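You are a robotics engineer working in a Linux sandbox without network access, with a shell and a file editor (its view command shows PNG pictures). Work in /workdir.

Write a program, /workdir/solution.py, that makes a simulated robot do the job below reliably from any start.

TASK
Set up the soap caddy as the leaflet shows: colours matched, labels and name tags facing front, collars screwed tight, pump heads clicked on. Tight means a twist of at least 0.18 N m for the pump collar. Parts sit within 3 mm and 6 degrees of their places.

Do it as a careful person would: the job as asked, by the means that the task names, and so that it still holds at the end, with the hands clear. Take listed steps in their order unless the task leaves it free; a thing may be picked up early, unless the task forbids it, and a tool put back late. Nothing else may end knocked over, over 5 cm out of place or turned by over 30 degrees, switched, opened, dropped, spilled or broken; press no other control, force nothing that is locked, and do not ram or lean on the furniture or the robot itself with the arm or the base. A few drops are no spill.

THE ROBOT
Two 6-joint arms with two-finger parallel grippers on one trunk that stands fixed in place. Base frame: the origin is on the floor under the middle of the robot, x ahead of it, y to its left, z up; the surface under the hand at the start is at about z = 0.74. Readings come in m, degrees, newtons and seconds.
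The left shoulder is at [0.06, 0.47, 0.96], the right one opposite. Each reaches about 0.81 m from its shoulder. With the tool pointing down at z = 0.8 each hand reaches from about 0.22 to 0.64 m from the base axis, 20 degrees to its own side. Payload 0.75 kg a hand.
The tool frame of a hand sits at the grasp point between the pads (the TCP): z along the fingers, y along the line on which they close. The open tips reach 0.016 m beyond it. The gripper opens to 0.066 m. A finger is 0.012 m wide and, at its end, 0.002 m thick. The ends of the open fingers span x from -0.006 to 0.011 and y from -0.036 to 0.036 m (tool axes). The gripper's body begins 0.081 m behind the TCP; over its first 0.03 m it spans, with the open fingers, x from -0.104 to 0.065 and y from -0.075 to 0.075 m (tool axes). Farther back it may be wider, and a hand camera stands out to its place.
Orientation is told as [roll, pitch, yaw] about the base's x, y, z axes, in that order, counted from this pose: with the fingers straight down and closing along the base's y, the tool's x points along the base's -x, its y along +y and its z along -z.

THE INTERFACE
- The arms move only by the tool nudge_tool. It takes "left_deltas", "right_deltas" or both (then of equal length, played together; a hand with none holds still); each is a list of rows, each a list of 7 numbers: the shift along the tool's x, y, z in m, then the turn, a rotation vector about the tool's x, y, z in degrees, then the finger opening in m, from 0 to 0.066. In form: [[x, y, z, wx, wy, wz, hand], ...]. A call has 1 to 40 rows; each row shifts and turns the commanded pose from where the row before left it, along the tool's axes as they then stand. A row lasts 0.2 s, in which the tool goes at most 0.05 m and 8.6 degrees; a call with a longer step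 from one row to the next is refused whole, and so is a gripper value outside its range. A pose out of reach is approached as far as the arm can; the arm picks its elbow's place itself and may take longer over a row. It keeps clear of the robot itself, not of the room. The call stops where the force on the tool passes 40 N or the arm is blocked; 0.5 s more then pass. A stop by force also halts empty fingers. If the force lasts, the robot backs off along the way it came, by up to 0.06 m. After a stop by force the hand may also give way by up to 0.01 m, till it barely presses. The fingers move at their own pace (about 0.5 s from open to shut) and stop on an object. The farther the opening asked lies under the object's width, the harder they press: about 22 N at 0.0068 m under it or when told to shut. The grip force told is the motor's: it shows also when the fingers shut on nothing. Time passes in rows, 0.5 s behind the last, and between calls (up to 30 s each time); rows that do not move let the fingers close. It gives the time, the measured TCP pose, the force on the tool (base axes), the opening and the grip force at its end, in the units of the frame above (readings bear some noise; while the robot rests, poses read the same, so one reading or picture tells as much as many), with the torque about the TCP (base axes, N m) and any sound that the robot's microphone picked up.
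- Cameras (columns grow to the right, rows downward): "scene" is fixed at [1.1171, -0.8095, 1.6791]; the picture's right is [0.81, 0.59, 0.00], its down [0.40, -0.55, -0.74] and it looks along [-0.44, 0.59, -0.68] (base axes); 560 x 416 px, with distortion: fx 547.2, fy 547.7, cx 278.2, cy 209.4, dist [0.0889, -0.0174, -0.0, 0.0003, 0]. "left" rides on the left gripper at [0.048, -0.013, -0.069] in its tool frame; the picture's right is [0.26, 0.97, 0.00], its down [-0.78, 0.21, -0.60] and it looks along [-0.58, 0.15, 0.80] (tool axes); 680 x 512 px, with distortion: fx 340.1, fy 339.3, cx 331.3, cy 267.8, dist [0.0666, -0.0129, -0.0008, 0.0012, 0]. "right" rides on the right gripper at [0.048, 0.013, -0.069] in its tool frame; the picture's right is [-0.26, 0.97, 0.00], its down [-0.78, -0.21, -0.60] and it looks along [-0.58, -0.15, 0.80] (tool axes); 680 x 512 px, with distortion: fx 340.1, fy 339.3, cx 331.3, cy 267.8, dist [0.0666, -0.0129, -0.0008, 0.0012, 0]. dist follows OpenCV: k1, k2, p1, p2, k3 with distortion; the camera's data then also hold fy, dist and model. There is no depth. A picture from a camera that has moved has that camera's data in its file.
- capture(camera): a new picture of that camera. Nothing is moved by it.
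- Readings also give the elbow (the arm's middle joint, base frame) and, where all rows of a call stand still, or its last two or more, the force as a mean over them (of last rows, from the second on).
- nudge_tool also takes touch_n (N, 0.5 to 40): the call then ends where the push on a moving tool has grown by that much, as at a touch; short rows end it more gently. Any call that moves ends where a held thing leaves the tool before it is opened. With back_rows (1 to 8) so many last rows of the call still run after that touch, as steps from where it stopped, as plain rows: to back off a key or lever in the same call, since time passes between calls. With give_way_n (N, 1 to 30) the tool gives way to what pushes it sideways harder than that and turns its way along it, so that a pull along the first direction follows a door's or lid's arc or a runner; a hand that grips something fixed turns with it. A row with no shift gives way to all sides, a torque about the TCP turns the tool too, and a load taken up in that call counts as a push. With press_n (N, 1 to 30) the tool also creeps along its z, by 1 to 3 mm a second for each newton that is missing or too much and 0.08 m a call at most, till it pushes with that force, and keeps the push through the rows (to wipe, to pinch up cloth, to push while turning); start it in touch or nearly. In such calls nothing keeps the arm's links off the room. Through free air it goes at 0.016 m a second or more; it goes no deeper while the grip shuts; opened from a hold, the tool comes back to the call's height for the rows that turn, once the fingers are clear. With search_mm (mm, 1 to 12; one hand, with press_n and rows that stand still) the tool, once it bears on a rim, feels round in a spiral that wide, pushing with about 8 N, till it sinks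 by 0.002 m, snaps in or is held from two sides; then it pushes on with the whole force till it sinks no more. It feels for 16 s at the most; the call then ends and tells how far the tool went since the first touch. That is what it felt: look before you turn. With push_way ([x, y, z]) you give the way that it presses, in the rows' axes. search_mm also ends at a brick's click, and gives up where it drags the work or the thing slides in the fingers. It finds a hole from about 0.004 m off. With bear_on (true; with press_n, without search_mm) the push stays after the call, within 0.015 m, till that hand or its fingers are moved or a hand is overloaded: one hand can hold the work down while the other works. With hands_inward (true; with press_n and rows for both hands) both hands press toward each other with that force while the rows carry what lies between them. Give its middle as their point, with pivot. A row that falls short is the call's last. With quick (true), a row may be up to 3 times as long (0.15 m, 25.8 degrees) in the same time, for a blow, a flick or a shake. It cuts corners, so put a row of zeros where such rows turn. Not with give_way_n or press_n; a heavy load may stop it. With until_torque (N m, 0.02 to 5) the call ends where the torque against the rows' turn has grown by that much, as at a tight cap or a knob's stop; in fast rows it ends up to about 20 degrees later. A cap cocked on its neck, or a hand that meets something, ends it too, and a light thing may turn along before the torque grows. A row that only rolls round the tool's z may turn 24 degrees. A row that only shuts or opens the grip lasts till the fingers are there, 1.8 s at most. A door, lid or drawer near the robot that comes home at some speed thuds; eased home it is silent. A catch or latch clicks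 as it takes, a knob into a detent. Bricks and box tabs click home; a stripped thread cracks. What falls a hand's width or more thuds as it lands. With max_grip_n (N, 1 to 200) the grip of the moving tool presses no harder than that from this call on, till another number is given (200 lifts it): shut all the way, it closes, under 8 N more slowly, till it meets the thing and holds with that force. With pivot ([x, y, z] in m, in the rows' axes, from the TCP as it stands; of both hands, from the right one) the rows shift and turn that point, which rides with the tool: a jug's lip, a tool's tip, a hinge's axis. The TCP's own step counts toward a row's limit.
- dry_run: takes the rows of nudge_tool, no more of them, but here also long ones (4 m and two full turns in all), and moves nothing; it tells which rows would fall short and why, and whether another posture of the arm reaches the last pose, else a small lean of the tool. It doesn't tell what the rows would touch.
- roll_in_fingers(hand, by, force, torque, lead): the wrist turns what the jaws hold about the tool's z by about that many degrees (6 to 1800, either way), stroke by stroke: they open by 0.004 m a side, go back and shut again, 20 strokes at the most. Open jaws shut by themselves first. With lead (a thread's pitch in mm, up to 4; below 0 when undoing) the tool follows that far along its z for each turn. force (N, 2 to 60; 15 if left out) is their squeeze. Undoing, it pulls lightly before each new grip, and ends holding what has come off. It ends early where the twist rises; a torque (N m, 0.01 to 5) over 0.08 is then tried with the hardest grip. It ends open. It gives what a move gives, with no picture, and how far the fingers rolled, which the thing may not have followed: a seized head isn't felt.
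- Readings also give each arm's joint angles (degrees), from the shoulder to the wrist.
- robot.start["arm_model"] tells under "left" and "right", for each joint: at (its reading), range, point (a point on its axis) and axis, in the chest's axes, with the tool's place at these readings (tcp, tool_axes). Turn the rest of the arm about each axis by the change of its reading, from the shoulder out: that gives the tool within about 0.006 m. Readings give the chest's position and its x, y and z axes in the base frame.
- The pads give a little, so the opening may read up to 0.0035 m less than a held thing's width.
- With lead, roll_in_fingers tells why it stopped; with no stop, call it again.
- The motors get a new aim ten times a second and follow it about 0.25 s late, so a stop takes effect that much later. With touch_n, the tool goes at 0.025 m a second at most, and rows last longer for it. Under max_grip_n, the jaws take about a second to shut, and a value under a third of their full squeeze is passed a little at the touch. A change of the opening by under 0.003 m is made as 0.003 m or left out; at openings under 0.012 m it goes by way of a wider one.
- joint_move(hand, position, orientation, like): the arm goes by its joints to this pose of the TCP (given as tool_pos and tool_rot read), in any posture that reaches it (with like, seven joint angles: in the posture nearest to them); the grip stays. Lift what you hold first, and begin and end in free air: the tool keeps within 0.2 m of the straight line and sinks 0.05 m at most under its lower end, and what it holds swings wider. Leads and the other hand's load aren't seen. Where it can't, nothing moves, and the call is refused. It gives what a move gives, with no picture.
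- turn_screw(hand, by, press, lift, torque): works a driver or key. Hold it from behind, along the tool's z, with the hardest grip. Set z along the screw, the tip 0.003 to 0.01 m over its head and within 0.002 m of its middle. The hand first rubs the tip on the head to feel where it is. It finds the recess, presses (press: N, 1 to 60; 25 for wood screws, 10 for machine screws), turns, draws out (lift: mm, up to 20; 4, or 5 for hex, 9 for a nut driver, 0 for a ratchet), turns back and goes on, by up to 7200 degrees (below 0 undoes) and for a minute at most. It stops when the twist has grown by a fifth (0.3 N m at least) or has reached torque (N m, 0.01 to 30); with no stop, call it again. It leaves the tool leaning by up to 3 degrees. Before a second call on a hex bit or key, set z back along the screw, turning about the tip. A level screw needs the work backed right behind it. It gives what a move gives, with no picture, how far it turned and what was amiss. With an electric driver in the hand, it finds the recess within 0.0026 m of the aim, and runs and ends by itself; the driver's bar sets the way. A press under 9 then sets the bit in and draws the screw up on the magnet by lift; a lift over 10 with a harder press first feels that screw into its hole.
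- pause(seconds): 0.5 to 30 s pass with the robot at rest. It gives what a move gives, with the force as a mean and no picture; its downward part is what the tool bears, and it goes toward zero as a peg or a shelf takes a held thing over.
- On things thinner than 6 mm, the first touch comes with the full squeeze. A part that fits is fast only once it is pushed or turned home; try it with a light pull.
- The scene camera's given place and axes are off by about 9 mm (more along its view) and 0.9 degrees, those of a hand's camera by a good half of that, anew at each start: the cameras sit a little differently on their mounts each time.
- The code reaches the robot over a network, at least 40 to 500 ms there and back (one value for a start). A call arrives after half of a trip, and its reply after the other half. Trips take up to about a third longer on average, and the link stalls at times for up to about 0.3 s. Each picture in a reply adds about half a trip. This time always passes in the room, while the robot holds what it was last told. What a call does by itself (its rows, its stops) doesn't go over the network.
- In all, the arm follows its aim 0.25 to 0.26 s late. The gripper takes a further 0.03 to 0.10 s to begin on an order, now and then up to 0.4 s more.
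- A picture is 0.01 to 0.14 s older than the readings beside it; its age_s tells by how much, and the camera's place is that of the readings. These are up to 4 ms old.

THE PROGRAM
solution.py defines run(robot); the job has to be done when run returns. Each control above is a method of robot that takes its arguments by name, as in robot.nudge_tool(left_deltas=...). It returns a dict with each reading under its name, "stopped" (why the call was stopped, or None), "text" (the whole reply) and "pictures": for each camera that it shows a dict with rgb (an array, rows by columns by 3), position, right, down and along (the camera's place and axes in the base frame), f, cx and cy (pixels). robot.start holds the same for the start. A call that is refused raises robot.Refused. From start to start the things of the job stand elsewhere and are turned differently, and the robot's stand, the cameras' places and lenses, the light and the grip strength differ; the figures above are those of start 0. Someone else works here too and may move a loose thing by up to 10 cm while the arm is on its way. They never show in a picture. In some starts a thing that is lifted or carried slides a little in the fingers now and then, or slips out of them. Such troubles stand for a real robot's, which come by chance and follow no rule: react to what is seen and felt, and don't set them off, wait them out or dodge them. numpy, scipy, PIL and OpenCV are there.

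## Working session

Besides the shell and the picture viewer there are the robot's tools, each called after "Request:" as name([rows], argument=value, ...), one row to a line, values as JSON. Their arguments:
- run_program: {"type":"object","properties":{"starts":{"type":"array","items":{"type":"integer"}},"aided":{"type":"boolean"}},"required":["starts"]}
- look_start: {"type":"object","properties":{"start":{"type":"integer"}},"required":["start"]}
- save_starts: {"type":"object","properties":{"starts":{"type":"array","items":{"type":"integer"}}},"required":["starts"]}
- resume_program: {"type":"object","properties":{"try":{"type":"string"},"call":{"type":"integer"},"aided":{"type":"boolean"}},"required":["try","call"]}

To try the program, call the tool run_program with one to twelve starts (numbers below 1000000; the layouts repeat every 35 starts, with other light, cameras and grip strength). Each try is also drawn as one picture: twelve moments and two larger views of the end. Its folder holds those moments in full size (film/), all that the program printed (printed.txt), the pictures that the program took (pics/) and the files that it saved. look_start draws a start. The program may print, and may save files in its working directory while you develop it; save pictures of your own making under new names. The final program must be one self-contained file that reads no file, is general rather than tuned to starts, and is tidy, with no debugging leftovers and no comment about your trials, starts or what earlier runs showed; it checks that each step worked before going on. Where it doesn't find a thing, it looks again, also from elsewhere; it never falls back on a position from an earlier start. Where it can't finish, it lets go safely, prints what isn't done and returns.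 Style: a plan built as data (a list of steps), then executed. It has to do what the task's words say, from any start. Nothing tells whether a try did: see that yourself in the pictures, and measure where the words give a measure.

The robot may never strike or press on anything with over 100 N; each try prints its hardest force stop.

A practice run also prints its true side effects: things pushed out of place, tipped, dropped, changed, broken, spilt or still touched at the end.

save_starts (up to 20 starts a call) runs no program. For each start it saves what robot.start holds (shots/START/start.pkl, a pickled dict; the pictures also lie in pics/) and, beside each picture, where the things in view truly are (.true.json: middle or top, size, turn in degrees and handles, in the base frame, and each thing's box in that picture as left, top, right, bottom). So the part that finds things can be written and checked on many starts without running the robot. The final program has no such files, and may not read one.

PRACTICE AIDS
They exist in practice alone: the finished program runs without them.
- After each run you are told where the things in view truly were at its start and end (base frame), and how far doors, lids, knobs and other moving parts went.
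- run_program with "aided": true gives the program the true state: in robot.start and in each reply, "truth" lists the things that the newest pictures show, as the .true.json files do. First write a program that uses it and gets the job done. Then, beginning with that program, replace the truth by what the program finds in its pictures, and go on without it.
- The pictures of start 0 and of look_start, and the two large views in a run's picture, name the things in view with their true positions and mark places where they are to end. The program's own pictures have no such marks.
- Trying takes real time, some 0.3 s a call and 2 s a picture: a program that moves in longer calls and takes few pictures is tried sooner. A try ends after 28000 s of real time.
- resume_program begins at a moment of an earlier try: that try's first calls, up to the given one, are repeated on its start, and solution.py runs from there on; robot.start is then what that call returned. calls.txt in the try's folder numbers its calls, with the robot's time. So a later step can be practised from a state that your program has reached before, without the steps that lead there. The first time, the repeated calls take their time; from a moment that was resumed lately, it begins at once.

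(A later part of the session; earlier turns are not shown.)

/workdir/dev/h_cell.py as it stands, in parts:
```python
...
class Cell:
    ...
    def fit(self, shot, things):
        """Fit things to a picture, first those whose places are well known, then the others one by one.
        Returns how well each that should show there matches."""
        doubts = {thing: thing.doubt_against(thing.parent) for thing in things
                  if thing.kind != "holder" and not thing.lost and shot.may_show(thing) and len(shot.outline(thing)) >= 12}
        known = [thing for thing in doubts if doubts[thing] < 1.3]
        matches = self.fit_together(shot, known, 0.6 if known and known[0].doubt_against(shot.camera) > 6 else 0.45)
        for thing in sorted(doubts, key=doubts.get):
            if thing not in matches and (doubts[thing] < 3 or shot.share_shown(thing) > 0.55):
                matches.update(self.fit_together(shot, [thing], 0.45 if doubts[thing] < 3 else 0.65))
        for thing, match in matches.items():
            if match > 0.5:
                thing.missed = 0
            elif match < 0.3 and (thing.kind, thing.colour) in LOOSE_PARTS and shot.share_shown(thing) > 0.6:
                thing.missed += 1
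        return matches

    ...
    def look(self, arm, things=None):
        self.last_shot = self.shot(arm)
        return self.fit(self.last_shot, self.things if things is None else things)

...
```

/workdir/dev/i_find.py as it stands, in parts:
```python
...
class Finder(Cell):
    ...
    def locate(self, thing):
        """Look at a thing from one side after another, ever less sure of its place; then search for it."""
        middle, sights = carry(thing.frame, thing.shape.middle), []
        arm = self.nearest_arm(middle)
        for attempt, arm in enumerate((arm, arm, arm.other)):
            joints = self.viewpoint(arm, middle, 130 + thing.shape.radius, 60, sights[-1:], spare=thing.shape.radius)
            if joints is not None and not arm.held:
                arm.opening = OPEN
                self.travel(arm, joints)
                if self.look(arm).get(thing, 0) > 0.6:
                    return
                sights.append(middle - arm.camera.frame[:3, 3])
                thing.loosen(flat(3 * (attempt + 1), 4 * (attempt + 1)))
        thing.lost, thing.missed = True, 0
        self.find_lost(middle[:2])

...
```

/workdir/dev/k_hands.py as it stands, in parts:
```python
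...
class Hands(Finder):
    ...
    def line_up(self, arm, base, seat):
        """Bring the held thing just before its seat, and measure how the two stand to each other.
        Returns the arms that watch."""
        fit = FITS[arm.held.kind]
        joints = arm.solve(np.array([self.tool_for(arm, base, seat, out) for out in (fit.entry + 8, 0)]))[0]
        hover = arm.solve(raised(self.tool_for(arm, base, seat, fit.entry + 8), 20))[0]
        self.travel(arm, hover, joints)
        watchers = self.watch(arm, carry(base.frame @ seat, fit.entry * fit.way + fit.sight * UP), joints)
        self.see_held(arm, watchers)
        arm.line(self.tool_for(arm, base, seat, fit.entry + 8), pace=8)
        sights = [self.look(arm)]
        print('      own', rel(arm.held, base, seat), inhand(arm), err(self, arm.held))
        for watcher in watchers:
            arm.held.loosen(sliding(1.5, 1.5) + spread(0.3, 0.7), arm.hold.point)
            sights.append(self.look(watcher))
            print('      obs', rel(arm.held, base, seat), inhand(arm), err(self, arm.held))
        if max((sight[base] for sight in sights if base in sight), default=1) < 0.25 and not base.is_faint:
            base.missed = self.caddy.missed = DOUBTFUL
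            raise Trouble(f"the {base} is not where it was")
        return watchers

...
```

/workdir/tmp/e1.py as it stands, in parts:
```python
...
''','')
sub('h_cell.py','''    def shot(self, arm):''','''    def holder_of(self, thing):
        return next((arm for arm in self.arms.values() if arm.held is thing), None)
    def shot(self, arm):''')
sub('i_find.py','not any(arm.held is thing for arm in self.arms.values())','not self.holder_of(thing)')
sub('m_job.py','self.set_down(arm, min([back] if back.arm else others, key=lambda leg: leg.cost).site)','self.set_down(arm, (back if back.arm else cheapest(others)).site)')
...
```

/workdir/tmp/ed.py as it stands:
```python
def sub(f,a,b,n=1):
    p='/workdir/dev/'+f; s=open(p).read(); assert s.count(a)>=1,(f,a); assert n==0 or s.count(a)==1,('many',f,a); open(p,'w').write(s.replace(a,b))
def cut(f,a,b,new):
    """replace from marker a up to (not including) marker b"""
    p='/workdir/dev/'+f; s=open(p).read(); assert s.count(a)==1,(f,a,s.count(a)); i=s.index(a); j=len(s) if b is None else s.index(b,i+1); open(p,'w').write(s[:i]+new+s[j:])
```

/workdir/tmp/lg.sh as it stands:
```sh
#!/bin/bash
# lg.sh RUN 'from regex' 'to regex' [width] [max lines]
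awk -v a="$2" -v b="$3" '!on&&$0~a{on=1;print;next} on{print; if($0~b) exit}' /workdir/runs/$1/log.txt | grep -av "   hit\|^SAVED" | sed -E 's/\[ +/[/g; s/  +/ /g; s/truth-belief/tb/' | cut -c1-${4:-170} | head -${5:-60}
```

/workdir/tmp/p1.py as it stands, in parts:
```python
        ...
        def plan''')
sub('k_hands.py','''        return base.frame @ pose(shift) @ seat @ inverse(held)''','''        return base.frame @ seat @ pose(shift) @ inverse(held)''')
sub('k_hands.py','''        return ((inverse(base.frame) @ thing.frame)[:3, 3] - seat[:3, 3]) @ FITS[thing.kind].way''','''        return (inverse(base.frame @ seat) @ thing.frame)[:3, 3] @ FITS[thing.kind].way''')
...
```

View /workdir/tmp/a.png

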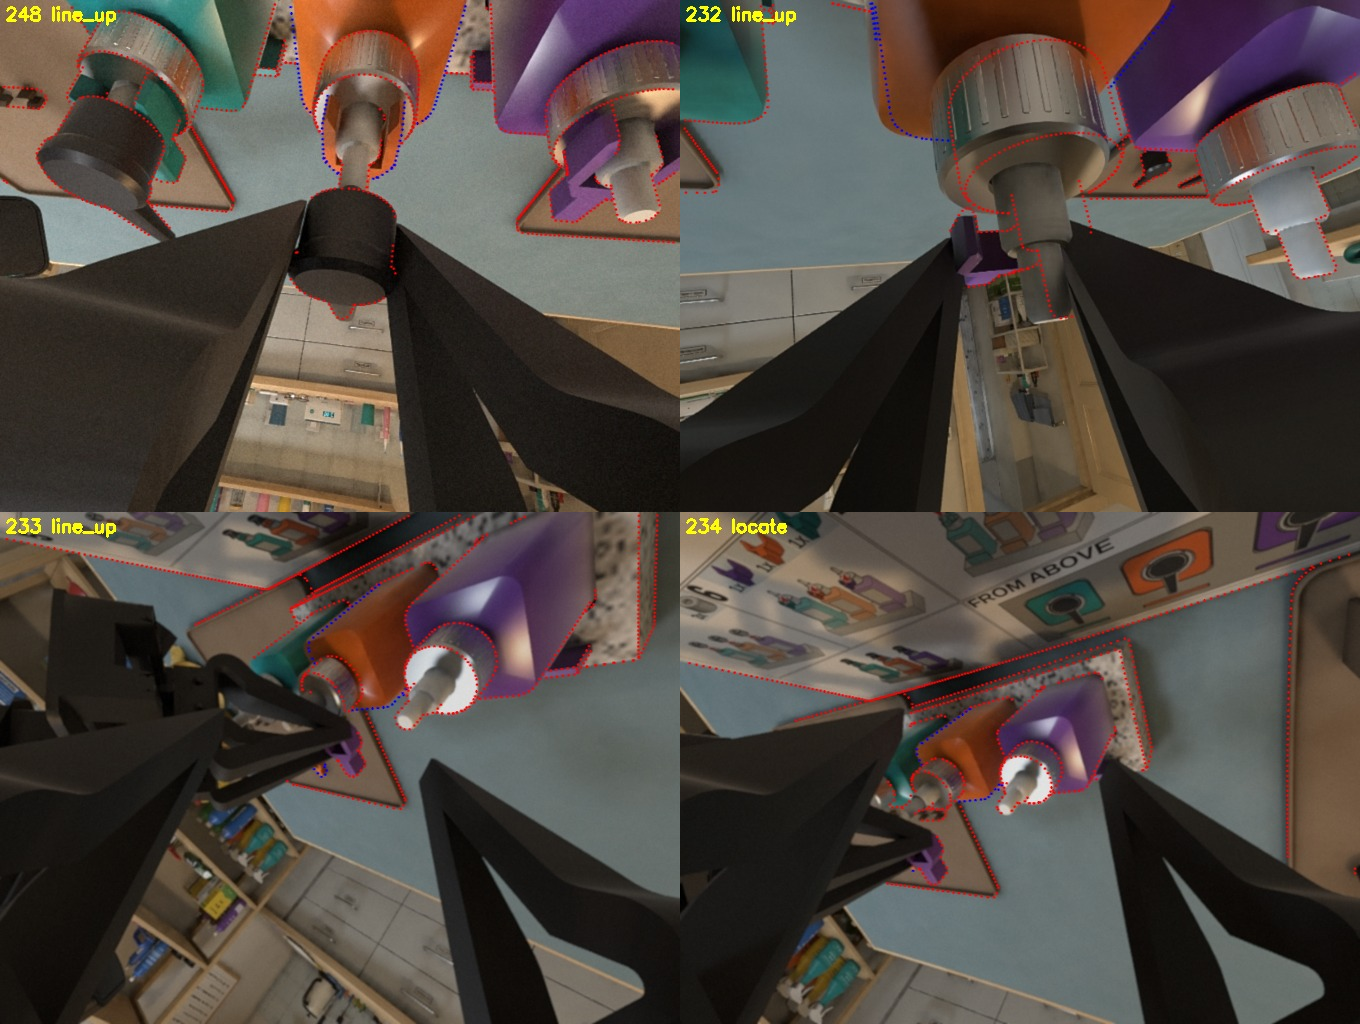

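```bash
cd /workdir/tmp; cat > e3.py <<'EOF'
from ed import *
sub('h_cell.py','''        for thing, match in matches.items():
            if match > 0.5:''','''        for thing, match in list(matches.items()):
            if thing.parent in matches and thing.parent is not self.caddy:
                matches[thing.parent] = max(matches[thing.parent], match)
        for thing, match in matches.items():
            if match > 0.5:''')
sub('h_cell.py','Returns how well each that should show there matches."""','Returns how well each that should show there matches; a bottle is also borne out by what sits on it."""')
sub('k_hands.py','''        if max((sight[base] for sight in sights if base in sight), default=1) < 0.25 and not base.is_faint:
''','''        matches = [sight[each] for sight in sights for each in (base, self.caddy) if each in sight]
        if max(matches, default=1) < 0.25 and not base.is_faint:
''')
sub('i_find.py','if self.look(arm).get(thing, 0) > 0.6:','if self.look(arm).get(thing, 0) > (0.45 if thing.parent else 0.6):')
EOF
python3 e3.py; ./lg.sh 051_start54 '^STEP 24' 'TROUBLE' 230 70; tail -30 ../runs/052_start54/log.txt | cut -c1-200; grep -a -A8 "TROUBLE CRASH" ../runs/051_start63/log.txt | head -24
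```

```text
STEP 24 see that the teal lock clip sits right call 941 t 1775.1 cpu 267
 look 284 locate tool [-0.29 0.19 0.02 0.05 0.05 -0.09] r caddy:0.70 teal bottle:0.45 0.3s
 check teal clip [1.16 -0.07 0. 0. 0. -0.16] tb [-0.64 -0.79 -0.3 ] 
STEP 25 click a head onto the teal bottle call 943 t 1778.0 cpu 267
== head left lean 36 az 151 down w23.6 cost 1.88 [-48.23 -110.23 145.39] passes 0
 look 285 sighted tool [0.06 0.43 -1.14 -0.04 0.04 0.11] l 0.1s
 look 286 sighted tool [0.16 -0.07 -0.11 -0.11 -0.03 0.1 ] l 0.1s
 look 287 grasp tool [0.29 -0.25 -0.42 -0.19 -0.06 0.17] l 0.1s
 look 288 held [np.float64(0.83), np.float64(0.79), np.float64(0.8), np.float64(0.82)] [-0.7 -0.06 -0.01 -0.36 0.19 -0.87]
 look 290 held2 [np.float64(0.72), np.float64(0.67), np.float64(0.66), np.float64(0.69)] [-0.58 -0.16 -0.14 0.08 0.7 -1.1 ]
 look 291 line_up tool [-0.04 -0.3 -0.1 -0.03 -0.04 -0.08] l pump:0.30 orange bottle:0.41 head:0.87 0.3s
 own [-0.37 0.72 14.56 0.36 0.42 -0.11] [-0.64 -0.17 -0.06 -0.04 0.44 -1.35] tb [-0.57 -1.31 0.57]
 look 292 line_up tool [0.01 -0.17 -0.1 -0.03 0.02 0.01] r caddy:0.76 head:0.61 0.3s
 obs [-0.02 0.48 15.51 0.15 -0.45 0.24] [-1.53 -0.1 -0.59 -0.67 -0.33 -1.39] tb [-0.68 -1.15 -0.57]
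 reach [0.25 -1.2 17.54 -0.52 0.25 0.28]
 down [-0.84 0.99 11.78 0.16 -0.35 -0.3 ]
 press 3 [-0.58 0.78 16.18 0.05 -0.44 -0.24] t=1814.6 F=[-4.9 6.5 -0.9] M=[-0.03 -0.08 0.01] w=23.9/33.1 
 press 6 [-1.14 2.2 12.22 0.95 0.22 -0.1 ] t=1815.4 F=[-6.9 7.7 -0.3] M=[-0.07 -0.08 0.02] w=23.9/33.2 
 look 294 held2 [np.float64(0.79), np.float64(0.74), np.float64(0.74), np.float64(0.73)] [-0.95 -0.1 0.37 -0.78 -0.47 -2.01]
 home [-1.48 1.75 11.86 0.62 0.38 0.46] t=1816.2 F=[-6.3 6.6 -1.1] M=[-0.1 -0.09 -0.01] w=23.9/32.7 tb [-0.3 -0.39 -0.65]
 look 296 held2 [np.float64(0.67), np.float64(0.74), np.float64(0.71), np.float64(0.76)] [-1.05 0.16 0.28 -0.97 -1.7 0.89]
 look 297 line_up tool [0.08 0.22 -0.44 0.01 0.03 0.04] l pump:0.36 teal clip:0.11 head:0.80 0.5s
 own [2.25 -1.78 22.09 -0.47 0.03 0.29] [-1.04 0.17 0.3 -1.06 -1.41 0.85] tb [-0.14 0.07 -0. ]
 look 298 line_up tool [-0.1 -0.07 -0. -0.04 -0.03 0.01] r caddy:0.82 teal clip:0.23 head:0.72 0.6s
 obs [2.08 -1.6 22.35 -0.41 -0.29 0.43] [-1. 0.18 -0.02 -1.38 -1.59 0.88] tb [0.06 -0.09 -0.31]
 reach [0.23 0.29 16.77 0.08 -0.19 -0.08]
 down [-0.19 -0.72 13.04 -0.14 -0.04 -0.16]
 press 3 [-1.04 1.3 10.37 0.12 0.23 0.18] t=1832.8 F=[-0.1 0.4 -1. ] M=[-0.09 -0.1 -0.04] w=23.9/32.9 
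 press 6 [-1.59 1.52 10.9 0.22 0.65 0.25] t=1833.6 F=[-5.4 5.3 1.4] M=[-0.09 -0.06 0.01] w=23.9/32.5 
 press 9 [-0.18 0.58 8.85 0.41 0.91 0.33] t=1834.5 F=[-3.6 4.6 4.4] M=[-0.07 -0.14 0.01] w=23.9/32.9 
 press 12 [-0.16 0.64 5.17 0.65 1.05 0.31] t=1835.4 F=[-2.5 3.4 8.3] M=[-0.17 -0.12 -0.03] w=23.9/33.0 
 look 300 held2 [np.float64(0.65), np.float64(0.68), np.float64(0.63), np.float64(0.7)] [-0.8 -0.16 0.28 0.23 -0.51 -0.32]
 home [-0.74 0.79 5.11 0.08 3.31 0.42] t=1836.2 F=[-2.9 3. 8.3] M=[-0.19 -0.15 0.01] w=23.9/32.8 tb [0.28 -0.45 -0.2 ]
 look 301 sighted tool [-0.38 0.81 -0.77 0.19 0.19 0.14] l teal clip:0.25 0.3s
 seated [-0.04 -0.3 0.55 -0.01 0.25 0.84] tb [-1.34 0.85 -0.4 ] 993 
 look 302 sighted tool [0.6 -1.05 -0.07 -0.08 -0.02 0.03] r caddy:0.78 0.3s
 click 4 [0. 0.61 0.91 -0.09 0.03 0.14] t=1867.0 F=[-1.5 0.4 9.1] M=[0.09 -0.08 0.02] w=0.0/23.5
 click 8 [1.34 1.04 2.05 0.24 -0.18 0.21] t=1867.8 F=[-0.7 -0.5 13.6] M=[0.06 -0.02 0. ] w=0.0/23.5
 click 12 [1.47 1.44 2.27 0.27 -0.23 0.23] t=1868.6 F=[-1.1 0. 22.3] M=[-0.02 -0.02 -0.01] w=0.0/23.8
 click 15 [1.7 1.61 2.67 0.2 -0.29 0.18] t=1869.4 F=[-0.3 1.1 26.8] M=[0.11 -0.18 0.03] w=0.0/23.2
 click 18 [1.75 1.61 3.18 0.19 -0.37 0.19] t=1870.3 F=[2. 2.1 27.5] M=[0.08 -0.1 -0.04] w=0.0/23.5
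 look 303 sighted tool [0.3 -0.25 0.21 0.02 -0.05 0.04] r caddy:0.77 0.4s
 clicked False [-0.11 -0.39 144.69 0.04 0.03 0.41]
TROUBLE click a head onto the teal bottle : the head does not click on 1009
   joint 12 joints-aim [ 0.05  2.7  -0.28 -0.24  0.55  0.35] tool [  0.7   -0.66 -31.38] 27.7
   joint 9 joints-aim [ 0.07  2.63 -0.23 -0.26  0.55  0.35] tool [  0.61  -0.38 -30.86] 28.6
   joint 6 joints-aim [ 0.08  2.49  0.08 -0.22  0.35  0.33] tool [  0.5    0.02 -31.08] 29.4
   joint 40 joints-aim [ 0.04  0.43  1.12 -0.01 -0.26  0.06] tool [  0.19   0.43 -12.68] 30.5
mid span 540.6453637990255
   fly joints-aim [-0.09  2.36 -0.38  0.1   0.75  0.06] tool [ -0.31  -0.45 -23.25] 32.7
   nudge 20 joints-aim [-0.07  2.1  -0.63  0.04  0.8   0.1 ] tool [ -0.23  -0.45 -19.06] 34.2
   nudge 15 joints-aim [-0.07  2.02 -0.33  0.06  0.63  0.08] tool [ -0.74   0.05 -19.95] 35.2
   nudge 12 joints-aim [-0.08  1.9  -0.57  0.04  0.83  0.13] tool [ -0.63  -0.14 -17.43] 36.2
   nudge 9 joints-aim [-0.09  1.82 -0.27  0.07  0.69  0.08] tool [ -1.22   0.35 -18.33] 37.2
   nudge 6 joints-aim [-0.08  1.75 -0.21  0.08  0.5   0.07] tool [ -0.93   0.25 -17.63] 38.3
   nudge 40 joints-aim [-0.08  2.16  0.74  0.29  0.   -0.16] tool [ -1.02   1.05 -27.52] 39.9
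   joint 20 joints-aim [-0.06  1.93  0.09  0.11  0.46  0.16] tool [ -1.21   0.83 -21.53] 40.8
   joint 15 joints-aim [-0.08  1.8  -0.07  0.06  0.49  0.07] tool [ -1.2    0.33 -19.15] 41.6
   joint 12 joints-aim [-0.07  1.72 -0.22  0.04  0.56  0.12] tool [ -0.92   0.24 -17.42] 42.5
   joint 9 joints-aim [-0.06  1.67  0.04  0.08  0.4   0.08] tool [ -1.23   0.75 -18.33] 43.3
   joint 6 joints-aim [-0.06  1.54 -0.02  0.09  0.47  0.07] tool [ -1.22   0.84 -16.72] 44.1
   joint 40 joints-aim [-0.07  2.04  0.92  0.32 -0.19 -0.22] tool [ -0.94   1.16 -27.23] 45.1
   nudge 20 joints-aim [-0.07  1.81 -0.34  0.14  0.64  0.07] tool [ -0.45   0.08 -17.63] 46.5
   nudge 15 joints-aim [-0.07  1.69 -0.06  0.07  0.47  0.12] tool [ -1.04   0.44 -18.04] 47.5
   nudge 12 joints-aim [-0.07  1.63 -0.34  0.12  0.66  0.01] tool [ -0.63   0.26 -15.73] 48.5
   nudge 9 joints-aim [-0.08  1.56 -0.13  0.11  0.52  0.03] tool [ -1.06   0.47 -16.23] 49.5
   nudge 6 joints-aim [-0.08  1.47 -0.37  0.09  0.58  0.07] tool [ -0.57  -0.01 -13.74] 50.6
   nudge 40 joints-aim [-0.09  1.85  1.21  0.3  -0.14 -0.22] tool [ -1.92   1.95 -27.25] 52.2
   joint 20 joints-aim [-0.09  1.7  -0.21  0.14  0.56  0.06] tool [ -0.73   0.16 -17.23] 53.1
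   joint 15 joints-aim [-0.06  1.6   0.03  0.08  0.43  0.08] tool [ -1.13   0.65 -17.62] 53.9
   joint 12 joints-aim [-0.07  1.49 -0.09  0.05  0.52  0.12] tool [ -1.2    0.44 -15.74] 54.8
   joint 9 joints-aim [-0.07  1.4  -0.21  0.1   0.5   0.09] tool [ -0.74   0.26 -14.05] 55.6
   joint 6 joints-aim [-0.08  1.34 -0.03  0.09  0.4   0.06] tool [ -1.14   0.46 -14.44] 56.4
   joint 40 joints-aim [-0.09  1.79  0.83  0.33 -0.15 -0.22] tool [ -0.91   1.04 -24.04] 57.4
TROUBLE CRASH take the hands away Traceback (most recent call last):
  File "solution.py", line 2276, in attempt
    return step.action(self, *step.arguments)
           ~~~~~~~~~~~^^^^^^^^^^^^^^^^^^^^^^^
  File "solution.py", line 2295, in withdraw
    self.set_down(arm, min([back] if back.arm else others, key=lambda leg: leg.cost).site)
                       ~~~^^^^^^^^^^^^^^^^^^^^^^^^^^^^^^^^^^^^^^^^^^^^^^^^^^^^^^^^^^
ValueError: min() iterable argument is empty

TROUBLE CRASH take the hands away Traceback (most recent call last):
  File "solution.py", line 2276, in attempt
    return step.action(self, *step.arguments)
           ~~~~~~~~~~~^^^^^^^^^^^^^^^^^^^^^^^
  File "solution.py", line 2295, in withdraw
    self.set_down(arm, min([back] if back.arm else others, key=lambda leg: leg.cost).site)
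                       ~~~^^^^^^^^^^^^^^^^^^^^^^^^^^^^^^^^^^^^^^^^^^^^^^^^^^^^^^^^^^
ValueError: min() iterable argument is empty

TROUBLE CRASH take the hands away Traceback (most recent call last):
  File "solution.py", line 2276, in attempt
    return step.action(self, *step.arguments)
           ~~~~~~~~~~~^^^^^^^^^^^^^^^^^^^^^^^
  File "solution.py", line 2295, in withdraw
    self.set_down(arm, min([back] if back.arm else others, key=lambda leg: leg.cost).site)
```

```bash
cd /workdir/runs; for d in 050* 051*; do echo "## $d"; grep -a -E "^ +(press|click |clicked)|snap|^== head" $d/log.txt | sed -E 's/\[ +/[/g; s/  +/ /g; s/M=.*w=/w=/; s/t=[0-9.]+ //' | cut -c1-110 | head -24; done 2>&1 | head -230
```

```text
## 050_start100
## 050_start103
== head left lean 36 az 151 down w23.6 cost 0.99 [-50.08 -68.87 145.09] passes 0
 press 3 [-0.34 -0.08 9.05 -0.04 0.16 -0.22] F=[1. -1.6 6.2] w=23.8/32.8 TRUE c(0,-0,0d) c(5,-1,0d) c(0,0,0d) 
 press 6 [-0.04 0.06 4.74 -0. 0.12 -0.15] F=[3.2 -3.1 12. ] w=23.8/33.0 TRUE c(0,1,0d) c(5,-1,0d) c(0,0,0d) h(
 ! 1893.9 ['heard: snap']
 press 9 [-0.61 0.52 1.57 0.3 0.35 -0.12] F=[3.3 -3.8 12. ] w=23.8/33.1 TRUE c(0,-0,0d) c(5,-1,0d) c(0,0,0d) h
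## 050_start38
== head left lean 18 az 150 down w23.6 cost 0.28 [-54.01 -107.43 145.07] passes 0
 press 3 [0.72 0.07 6.13 -0.2 0.12 -0.14] F=[2. -1.4 9.5] w=22.0/33.0 TRUE c(1,0,0d) c(1,0,0d) c(0,-1,1d) h(2,
 press 6 [0.64 0.28 4.61 -0.29 0.1 -0.14] F=[3.4 -4.1 13.3] w=22.0/32.5 TRUE c(1,0,0d) c(1,0,0d) c(0,-1,1d) h(
 ! 1596.1 ['heard: snap']
 press 9 [0.26 0.87 0.61 -0.11 0.19 -0.19] F=[4.6 -5.6 16.1] w=22.0/32.5 TRUE c(0,0,0d) c(1,0,0d) c(0,-1,1d) h
== head left lean 6 az 141 up w23.6 cost 0.03 [-56.71 -34.8 145.34] passes 0
 press 3 [0.16 -0.21 5.55 -0.22 0.06 -0.04] F=[-0.4 0.3 4.7] w=22.8/33.1 TRUE c(0,0,0d) c(1,0,0d) c(0,-1,1d) h
 press 6 [0.08 -0.25 3.56 -0.36 0.06 0.06] F=[0.8 -1.4 11.4] w=23.2/32.4 TRUE c(0,0,0d) c(1,0,0d) c(0,-1,1d) h
 ! 1653.9 ['heard: snap']
 press 9 [-0.4 0.83 -0.86 -0.19 0.26 0.09] F=[1.7 -2.7 14. ] w=23.2/33.3 TRUE c(0,0,0d) c(1,-1,0d) c(0,-1,1d) 
== head left lean 0 az 24 down w23.6 cost 0.01 [-59.12 36.72 145.56] passes 0
 press 3 [-0.41 -0.25 8.16 0.13 -0.09 -0.56] F=[0.2 0.8 7.9] w=22.8/33.3 TRUE c(0,0,0d) c(1,0,0d) c(1,-1,1d) h
 press 6 [-0.03 0.2 4.26 0.22 -0.08 -0.54] F=[1.9 -2.2 10.4] w=22.8/32.3 TRUE c(0,0,0d) c(1,0,0d) c(1,-1,1d) h
 ! 1702.9 ['heard: snap']
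 press 9 [-0.27 0.31 -0.43 0.21 0.02 -0.5 ] F=[1.4 -1. 15.5] w=22.8/33.3 TRUE c(0,0,0d) c(1,0,0d) c(0,-1,1d) h
## 050_start40
== head left lean 30 az 150 down w23.6 cost 1.02 [-52.45 -34.31 144.53] passes 0
 press 3 [0.21 -0.11 6.42 0.03 0.07 -0.19] F=[3.1 -3.3 7.5] w=24.0/33.5 TRUE c(0,1,1d) c(0,-0,1d) c(0,0,-1d) h
 press 6 [0.33 0.11 4.47 0.04 -0.03 -0.23] F=[-1.4 1.6 11.1] w=24.0/32.9 TRUE c(0,1,1d) c(0,-0,1d) c(0,0,-1d) 
 ! 1454.6 ['heard: snap']
 press 9 [-0.01 0.54 0.17 0.38 -0.01 -0.3 ] F=[2. -2. 13.2] w=24.0/33.2 TRUE c(0,1,1d) c(0,-0,1d) c(0,0,-1d) h
== head left lean 18 az 125 down w23.6 cost 0.26 [-51.47 38.42 144.88] passes 0
 press 3 [-0.2 0.12 6.09 0.15 0.15 0.04] F=[3.1 -3.8 5.7] w=24.0/33.2 TRUE c(1,1,2d) c(1,-0,1d) c(0,0,-1d) h(1
 press 6 [-0.04 -0.12 4.07 0.05 -0.22 -0.09] F=[3.1 -3.2 14.3] w=24.0/32.8 TRUE c(1,1,2d) c(0,1,1d) c(0,0,-1d)
 press 9 [-0.28 0.33 2.46 0.19 -0.09 -0.08] F=[2.9 -3.6 11.7] w=24.0/33.0 TRUE c(1,1,2d) c(0,1,1d) c(0,0,-1d) 
 press 12 [-0.44 0.47 -0.33 0.3 -0.03 -0.09] F=[1.8 -2.3 17.7] w=23.8/32.9 TRUE c(1,1,2d) c(0,-0,1d) c(0,0,-1d
 click 4 [-0.23 0.82 -0.33 0. 0.36 0.37] F=[1.6 2.4 2.1] w=0.0/24.8
 click 8 [0.22 0.94 -0.1 -0.04 0.19 0.44] F=[3.6 3.4 6.5] w=0.0/25.0
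 click 12 [0.72 1.35 0.01 0.05 0.21 0.37] F=[5. 5.7 12.5] w=0.0/24.8
 click 16 [1.57 1.78 0.23 0.21 0.05 0.19] F=[1.5 0.2 15.1] w=0.0/25.0
 click 20 [2.26 2.39 0.15 0.38 -0.07 0.2 ] F=[3.2 5.7 19.8] w=0.0/25.1
 click 24 [2.48 2.71 0.47 0.42 -0.12 0.21] F=[3.6 2.5 26.3] w=0.0/25.7
 click 27 [2.7 2.92 0.48 0.48 -0.19 0.22] F=[6.8 6.5 29.6] w=0.0/25.9
 clicked False [-0.52 0.06 138.51 0.07 -0.11 -0.89]
 click 4 [-1.5 -0.71 1.61 -0.25 0.07 0.05] F=[0.9 1.2 11.4] w=0.0/25.5
 click 8 [-1.4 -0.39 1.8 -0.26 0.14 0.04] F=[-0.4 1.1 15.6] w=0.0/25.3
 click 12 [-1.15 -0.07 2.09 -0.02 0.26 -0.09] F=[-0.8 0.7 20.3] w=0.0/25.4
 click 16 [-0.95 -0.05 2.19 0.02 0.22 -0.14] F=[1.7 2.3 27. ] w=0.0/25.1
 click 20 [-0.95 0.01 2.6 -0.07 0.19 -0.13] F=[4.9 5. 35.6] w=0.0/25.7
 click 4 [-0.62 -1.2 1.22 -0.33 0.17 -0.12] F=[1.1 0.5 12.6] w=0.0/0.0
## 050_start43
## 050_start45
== head left lean 18 az 150 down w23.6 cost 0.34 [-47.91 -106.69 145.17] passes 0
 press 3 [0.34 0.01 7.15 -0.16 0.02 0.27] F=[0.7 -0.6 6.6] w=23.7/32.1 TRUE c(0,0,-2d) c(1,-0,0d) c(1,-0,0d) h
 press 6 [0.57 0.15 4.66 -0.05 -0.03 0.23] F=[3.7 -3.8 12. ] w=23.7/32.1 TRUE c(0,0,-2d) c(1,-0,0d) c(1,-0,0d)
 ! 1521.9 ['heard: snap']
 press 9 [0. 0.8 0.36 0.27 0.2 0.15] F=[2.6 -2.7 16.9] w=23.7/32.0 TRUE c(0,0,-2d) c(1,-0,0d) c(1,-0,0d) h(1,1
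== head left lean 6 az 126 down w23.6 cost 0.03 [-49.95 -34.17 145.58] passes 0
 press 3 [-0.06 -0.77 4.82 -0.3 -0.15 0.21] F=[4.2 -4.3 10.7] w=23.5/31.8 TRUE c(0,0,-2d) c(1,-0,0d) c(1,-0,0d
 ! 1561.3 ['heard: snap']
 press 6 [-0.73 0.61 0.43 -0.19 -0.19 0.23] F=[3.5 -2.8 9.4] w=23.5/31.8 TRUE c(0,0,-2d) c(1,1,0d) c(1,-0,0d) 
== head left lean 0 az 143 down w23.6 cost 0.01 [-51.11 38.11 145.44] passes 0
 press 3 [-0.04 0.11 7.62 -0.04 -0.1 -0.01] F=[1.1 -0.2 7.2] w=23.0/31.5 TRUE c(0,0,-2d) c(1,-0,0d) c(0,-0,0d)
 press 6 [-0.14 0.22 4.22 -0.14 -0.17 -0.01] F=[2.7 -2.5 13.4] w=23.0/31.6 TRUE c(0,0,-2d) c(1,-0,0d) c(0,-0,0
 ! 1606.0 ['heard: snap']
 press 9 [-0.53 0.64 -0.56 0.14 0.13 0. ] F=[2.7 -3.2 13. ] w=22.8/31.7 TRUE c(0,0,-2d) c(1,-0,0d) c(1,-1,0d) 
## 050_start54
== head left lean 36 az 150 down w23.6 cost 1.53 [-51.53 -106.24 145.18] passes 0
== head left lean 6 az 129 down w23.6 cost 5.48 [40. 310. 4.] passes 0
== head left lean 18 az 135 down w23.6 cost 4.92 [60. 89.31 0. ] passes 0
== head left lean 24 az 165 down w23.6 cost 3.44 [60. 89.07 0. ] passes 0
== head left lean 42 az 105 down w23.6 cost 1.02 [-50.98 -105.97 145.01] passes 0
 press 3 [-0.79 0.2 6.32 0.08 0.14 -0.23] F=[0.9 -0.4 4.8] w=23.9/33.2 TRUE c(0,1,1d) c(1,0,-1d) c(1,0,-3d) h(
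 press 6 [-0.49 0.17 4.82 0.15 0.08 -0.02] F=[0.6 -2.2 11.8] w=23.9/33.0 TRUE c(0,1,1d) c(1,0,-1d) c(1,0,-3d) 
 press 9 [-0.51 0.4 3.52 0.3 0.1 -0.18] F=[1.1 -0.6 15.2] w=23.9/33.5 TRUE c(0,1,1d) c(1,0,-1d) c(1,0,-3d) h(-
 press 12 [-1.01 0.73 -0.38 0.5 0.44 0.05] F=[-1. 0.1 17.8] w=23.9/33.6 TRUE c(0,0,1d) c(1,0,-1d) c(1,0,-3d) h
 click 4 [-0.57 -0.5 -1.23 -0.46 -0. -0.03] F=[2.7 0.4 12.5] w=0.0/25.5
 click 8 [0.18 0.09 -0.59 -0.2 -0.13 -0.06] F=[1.6 2.5 14.9] w=0.0/25.9
 click 12 [0.53 0.81 -0.28 -0.13 -0.29 -0.13] F=[1.1 1.9 17.4] w=0.0/25.7
 click 16 [0.88 1.22 0.03 -0.11 -0.45 -0.19] F=[0.1 -0.1 23.9] w=0.0/26.1
 click 20 [1.07 1.54 0.27 0.01 -0.49 -0.22] F=[5.1 4.3 30.9] w=0.0/26.1
 click 24 [1.19 1.85 0.45 0.01 -0.55 -0.13] F=[2.7 1.6 38.2] w=0.0/26.0
 click 4 [0.54 -0.89 -0.9 -0.14 -0.24 -0.22] F=[-4.7 -4.5 9.7] w=0.0/0.1
 click 8 [0.27 -0.96 -0.6 -0.18 -0.19 -0.2 ] F=[-3.8 -3.4 18.6] w=0.0/0.1
 click 12 [1.03 -0.25 -0.16 0.01 -0.45 -0.32] F=[-1.4 -0.8 18.9] w=0.0/0.0
 click 16 [1.18 0.08 0.05 0.03 -0.54 -0.43] F=[0.5 1.1 25.2] w=0.0/0.2
 click 20 [1.08 0.28 0.35 0.03 -0.51 -0.45] F=[1. 0.3 32.5] w=0.0/0.0
 click 24 [1.19 0.49 0.45 -0. -0.64 -0.41] F=[4.4 3. 37.3] w=0.0/0.0
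 click 4 [0.23 0.2 -1.19 -0.14 -0.03 -0.02] F=[6.2 4.8 4.7] w=0.0/0.1
 click 8 [0.6 0.63 -1.18 -0.03 -0.05 -0.13] F=[3.4 2.4 9.1] w=0.0/0.0
 click 12 [2.25 1.65 -0.94 0.08 -0.32 -0.14] F=[6.6 5. 11.9] w=0.0/0.0
## 050_start57
## 050_start58
## 050_start63
## 050_start66
## 050_start87
== head left lean 42 az 150 down w23.6 cost 2.01 [-55.7 -35.88 144.83] passes 0
 press 3 [0.71 0.06 6.21 0.05 -0.17 0.12] F=[2.8 -5.1 6.8] w=23.0/33.1 TRUE c(-1,-0,3d) c(-1,0,0d) c(1,-0,1d) 
 press 6 [0.85 -0.31 4.85 -0.19 -0.26 0.14] F=[4.5 -5.8 12.9] w=23.0/32.9 TRUE c(-1,-0,3d) c(-1,0,0d) c(1,-0,1
 press 9 [-0.07 0.71 2.82 -0.03 -0.15 0.13] F=[4.1 -6.5 11.3] w=23.0/32.6 TRUE c(-1,1,4d) c(-1,0,0d) c(1,-0,1d
 press 12 [-1.34 0.72 0.47 0.1 0.14 0.12] F=[2.5 -4.1 16.2] w=23.0/33.6 TRUE c(-1,-0,3d) c(-1,0,0d) c(1,-0,1d)
 click 4 [0.64 0.13 0.61 -0.3 -0.07 0.08] F=[0.5 0.3 9.3] w=0.0/23.6
 click 8 [0.55 0.1 0.87 -0.39 -0.14 0.12] F=[-1.2 -0.4 16. ] w=0.0/23.8
 click 12 [0.2 0.08 1.08 -0.45 -0.04 0.13] F=[2.5 2.9 24.3] w=0.0/23.3
 click 16 [0.44 0.07 1.26 -0.51 -0.12 0.1 ] F=[2. 2.4 28.7] w=0.0/24.0
 click 20 [0.68 0.13 1.43 -0.56 -0.25 0.13] F=[-0.6 -1.5 28.3] w=0.0/23.8
 click 4 [-1.52 0.35 0.72 -0.14 0.5 0.09] F=[2.6 2.9 13. ] w=0.0/0.0
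 click 8 [-1.19 0.56 0.81 -0.07 0.4 0.19] F=[1.1 -0.7 14.9] w=0.0/0.1
 click 12 [-0.9 0.84 0.99 -0.06 0.39 0.19] F=[-0.9 -2.2 18.1] w=0.0/0.0
 click 16 [-0.96 0.74 1.16 -0.13 0.33 0.26] F=[2.5 1. 24.1] w=0.0/0.1
 click 20 [-0.86 0.99 1.33 -0.24 0.26 0.16] F=[1.1 0.7 29.9] w=0.0/0.1
 click 24 [-0.87 0.97 1.61 -0.21 0.24 0.21] F=[1.2 -0.1 35. ] w=0.0/0.0
 click 4 [-2.17 -1.03 0.78 -0.58 0.5 -0.03] F=[3.1 3. 13.3] w=0.0/0.0
 click 8 [-2.07 -1.13 0.87 -0.58 0.49 -0.04] F=[-0.5 -1.2 14.6] w=0.0/0.1
 click 12 [-1.82 -0.94 1.03 -0.55 0.29 -0.02] F=[2.2 1.4 21.2] w=0.0/0.0
 click 16 [-1.73 -1.2 1.09 -0.7 0.22 0.07] F=[2.5 1.5 24.3] w=0.0/0.1
 click 20 [-1.72 -1.01 1.37 -0.7 0.15 0.14] F=[4. 2.2 34.4] w=0.0/0.1
 click 24 [-1.73 -1.02 1.44 -0.78 0.12 0.16] F=[3.6 1.4 36.4] w=0.0/0.1
 click 4 [-1.08 1.05 0.91 0.09 0.1 0.03] F=[0.4 -0.4 7.7] w=0.0/0.0
 click 8 [-1.43 0.71 1.08 -0.1 0.14 0.02] F=[2.2 1.8 17.8] w=0.0/0.1
## 051_start100
## 051_start103
## 051_start104
## 051_start40
== head left lean 42 az 165 down w23.6 cost 1.87 [-59.2 -67.86 144.99] passes 0
 press 3 [-0.64 -0.07 5.61 0.06 -0.13 -0.28] F=[1.9 -5.6 7.4] w=24.5/33.1 
 press 6 [-0.05 -0.3 4.38 -0.1 -0.33 -0.27] F=[0.4 -1.8 11.6] w=24.5/32.9 
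 ! 1567.4 ['heard: snap']
 press 9 [-0.35 0.6 -0.57 0.09 -0.04 -0.12] F=[1.3 -2.9 14.2] w=24.5/33.2 
== head left lean 24 az 127 down w23.6 cost 0.47 [-55.83 4.44 145.36] passes 0
== head left lean 30 az 281 down w23.6 cost 3.23 [80. 104.49 0. ] passes 0
== head left lean 30 az 106 down w23.6 cost 0.71 [-55.85 4.64 145.36] passes 0
== head left lean 31 az 164 down w23.6 cost 0.44 [-55.98 4.44 145.39] passes 0
== head left lean 29 az 160 down w23.6 cost 0.44 [-55.97 4.43 145.39] passes 0
== head left lean 32 az 163 down w23.6 cost 0.44 [-55.92 4.43 145.38] passes 0
## 051_start43
## 051_start54
== head left lean 36 az 151 down w23.6 cost 1.88 [-48.23 -110.23 145.39] passes 0
 press 3 [-0.58 0.78 16.18 0.05 -0.44 -0.24] F=[-4.9 6.5 -0.9] w=23.9/33.1 
 press 6 [-1.14 2.2 12.22 0.95 0.22 -0.1 ] F=[-6.9 7.7 -0.3] w=23.9/33.2 
 press 3 [-1.04 1.3 10.37 0.12 0.23 0.18] F=[-0.1 0.4 -1. ] w=23.9/32.9 
 press 6 [-1.59 1.52 10.9 0.22 0.65 0.25] F=[-5.4 5.3 1.4] w=23.9/32.5 
 press 9 [-0.18 0.58 8.85 0.41 0.91 0.33] F=[-3.6 4.6 4.4] w=23.9/32.9 
 press 12 [-0.16 0.64 5.17 0.65 1.05 0.31] F=[-2.5 3.4 8.3] w=23.9/33.0 
 click 4 [0. 0.61 0.91 -0.09 0.03 0.14] F=[-1.5 0.4 9.1] w=0.0/23.5
 click 8 [1.34 1.04 2.05 0.24 -0.18 0.21] F=[-0.7 -0.5 13.6] w=0.0/23.5
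 click 12 [1.47 1.44 2.27 0.27 -0.23 0.23] F=[-1.1 0. 22.3] w=0.0/23.8
 click 15 [1.7 1.61 2.67 0.2 -0.29 0.18] F=[-0.3 1.1 26.8] w=0.0/23.2
 click 18 [1.75 1.61 3.18 0.19 -0.37 0.19] F=[2. 2.1 27.5] w=0.0/23.5
 clicked False [-0.11 -0.39 144.69 0.04 0.03 0.41]
 click 4 [0.59 0.52 2.68 0.31 0.11 -0.14] F=[0.5 0.4 10.6] w=0.0/23.8
 click 8 [1.13 0.34 3.38 0.21 0.28 0.2 ] F=[0.4 1.8 16.5] w=0.0/23.1
 click 12 [1.63 0.68 3.81 0.26 0.07 -0.06] F=[0. -0.2 21.7] w=0.0/23.3
 click 15 [1.75 1.06 4.02 0.22 0.01 -0.01] F=[-0.5 -1.2 23.9] w=0.0/22.9
 click 18 [1.89 1.48 4.35 0.28 -0.1 0.03] F=[-0.4 -0.1 27.4] w=0.0/24.0
 clicked False [-0.1 -0.48 144.79 0.07 -0.14 0.1 ]
 click 4 [1.18 1.14 1.99 0.22 -0.32 0.02] F=[3.5 4.2 0.5] w=0.0/24.2
 click 8 [2.2 1.66 3.19 0.32 -0.33 -0.03] F=[3.8 3.8 9. ] w=0.0/23.4
 click 12 [2.83 2. 3.62 0.33 -0.5 0.26] F=[1.6 1.1 10. ] w=0.0/23.6
 click 15 [3.23 2.58 3.93 0.23 -0.34 0.19] F=[4. 3.4 15.9] w=0.0/23.5
 click 18 [4.01 2.81 4.17 0.39 -0.68 0.27] F=[3.7 2.4 18.3] w=0.0/23.5
## 051_start57
## 051_start58
## 051_start63
## 051_start66
== head left lean 36 az 151 down w23.6 cost 1.33 [-50.24 -69. 145.05] passes 0
 press 3 [0.24 -0.07 8.9 -0.42 0.32 0.03] F=[0.4 0.4 4.9] w=23.8/25.4 
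 press 6 [0.02 0.09 4.66 -0.35 0.19 0.27] F=[5.4 -4.7 12. ] w=23.8/26.1 
 ! 1933.7 ['heard: snap']
 press 9 [-1.22 1.52 0.44 -0.08 0.33 0.24] F=[5.8 -4.2 13.6] w=23.8/26.1 
== head left lean 24 az 141 up w23.6 cost 0.42 [-51.17 3.05 145.73] passes 0
 press 3 [0.35 -0.02 4.32 -0.2 -0.25 0.13] F=[2.8 -1.7 10.1] w=24.2/26.1 
 press 6 [0.37 0.19 3.22 -0.2 -0.25 0.14] F=[3.6 -3.5 14.8] w=24.2/26.1 
 ! 2022.7 ['heard: snap']
 press 9 [-0.44 0.63 -0.78 -0.12 -0.03 0.18] F=[4.9 -3.7 16.7] w=24.2/25.6 
== head left lean 18 az 135 down w23.6 cost 0.19 [-52.39 75.37 145.65] passes 0
 press 3 [-0.84 0.3 5.71 -0.1 0.05 -0.22] F=[0.8 0.4 7.1] w=24.2/26.2 
 press 6 [-0.6 0.21 3.61 -0.07 0.15 -0.16] F=[-1.4 1.7 12.8] w=24.2/26.0 
 ! 2073.9 ['heard: snap']
 press 9 [-0.62 0.41 -0.69 0.15 0.31 -0.03] F=[-0.8 1.4 16. ] w=24.2/26.3 
## 051_start82
== head left lean 36 az 150 down w23.6 cost 1.27 [-51.09 -32.73 145.3 ] passes 0
 press 3 [-0.16 0.28 6.15 0.04 -0.15 0.02] F=[3.4 -7.6 8.6] w=24.0/28.8 
 press 6 [-0.37 -0.19 5.37 -0.08 -0.13 -0.02] F=[2.8 -4.4 11. ] w=24.0/29.4 
 ! 1683.5 ['heard: snap']
 press 9 [-1.25 1.55 0.81 0.34 0.03 -0.07] F=[3.1 -4.2 12.4] w=24.0/28.9 
== head left lean 24 az 126 down w23.6 cost 0.44 [-50.75 38.64 145.51] passes 0
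 press 3 [-0.23 0.05 8.3 0.18 0.14 0.34] F=[0.7 -1.2 4.7] w=24.0/29.1 
 press 6 [-0.47 0.06 4.24 0.08 0.11 0.1 ] F=[1. 0.2 10.9] w=24.0/29.1 
 ! 1785.6 ['heard: snap']
 press 9 [-0.86 0.5 0.03 0.4 0.4 0.1 ] F=[0.4 0.3 12.6] w=24.0/28.6 
== head left lean 12 az 136 down w23.6 cost 0.12 [-50.61 111.77 145.66] passes 0
 press 3 [0.6 0.86 9.65 -0.04 -0.13 -0.06] F=[-0.5 0.2 4.3] w=22.2/28.7 
 press 6 [-0.08 0.35 5.75 0.02 0.02 -0.04] F=[2.1 -1.8 9. ] w=22.2/29.2 
 press 9 [0.3 -0.08 4.26 -0.11 -0.12 -0.02] F=[1.8 -2.2 15.7] w=22.2/28.7 
 ! 1840.6 ['heard: snap']
 press 12 [0.27 -0.1 0.15 -0.06 -0.09 -0.05] F=[5. -3.9 17.5] w=22.2/28.3 
## 051_start92
```

```bash
cd /workdir/tmp; python3 - <<'EOF'
import cv2,numpy as np
ims=[cv2.imread(f'/workdir/runs/051_start54/o{k}.jpg') for k in (299,300,302,303)]
cv2.imwrite('a.png',np.vstack([np.hstack(ims[:2]),np.hstack(ims[2:])]))
EOF
```

```text
(no output)
```

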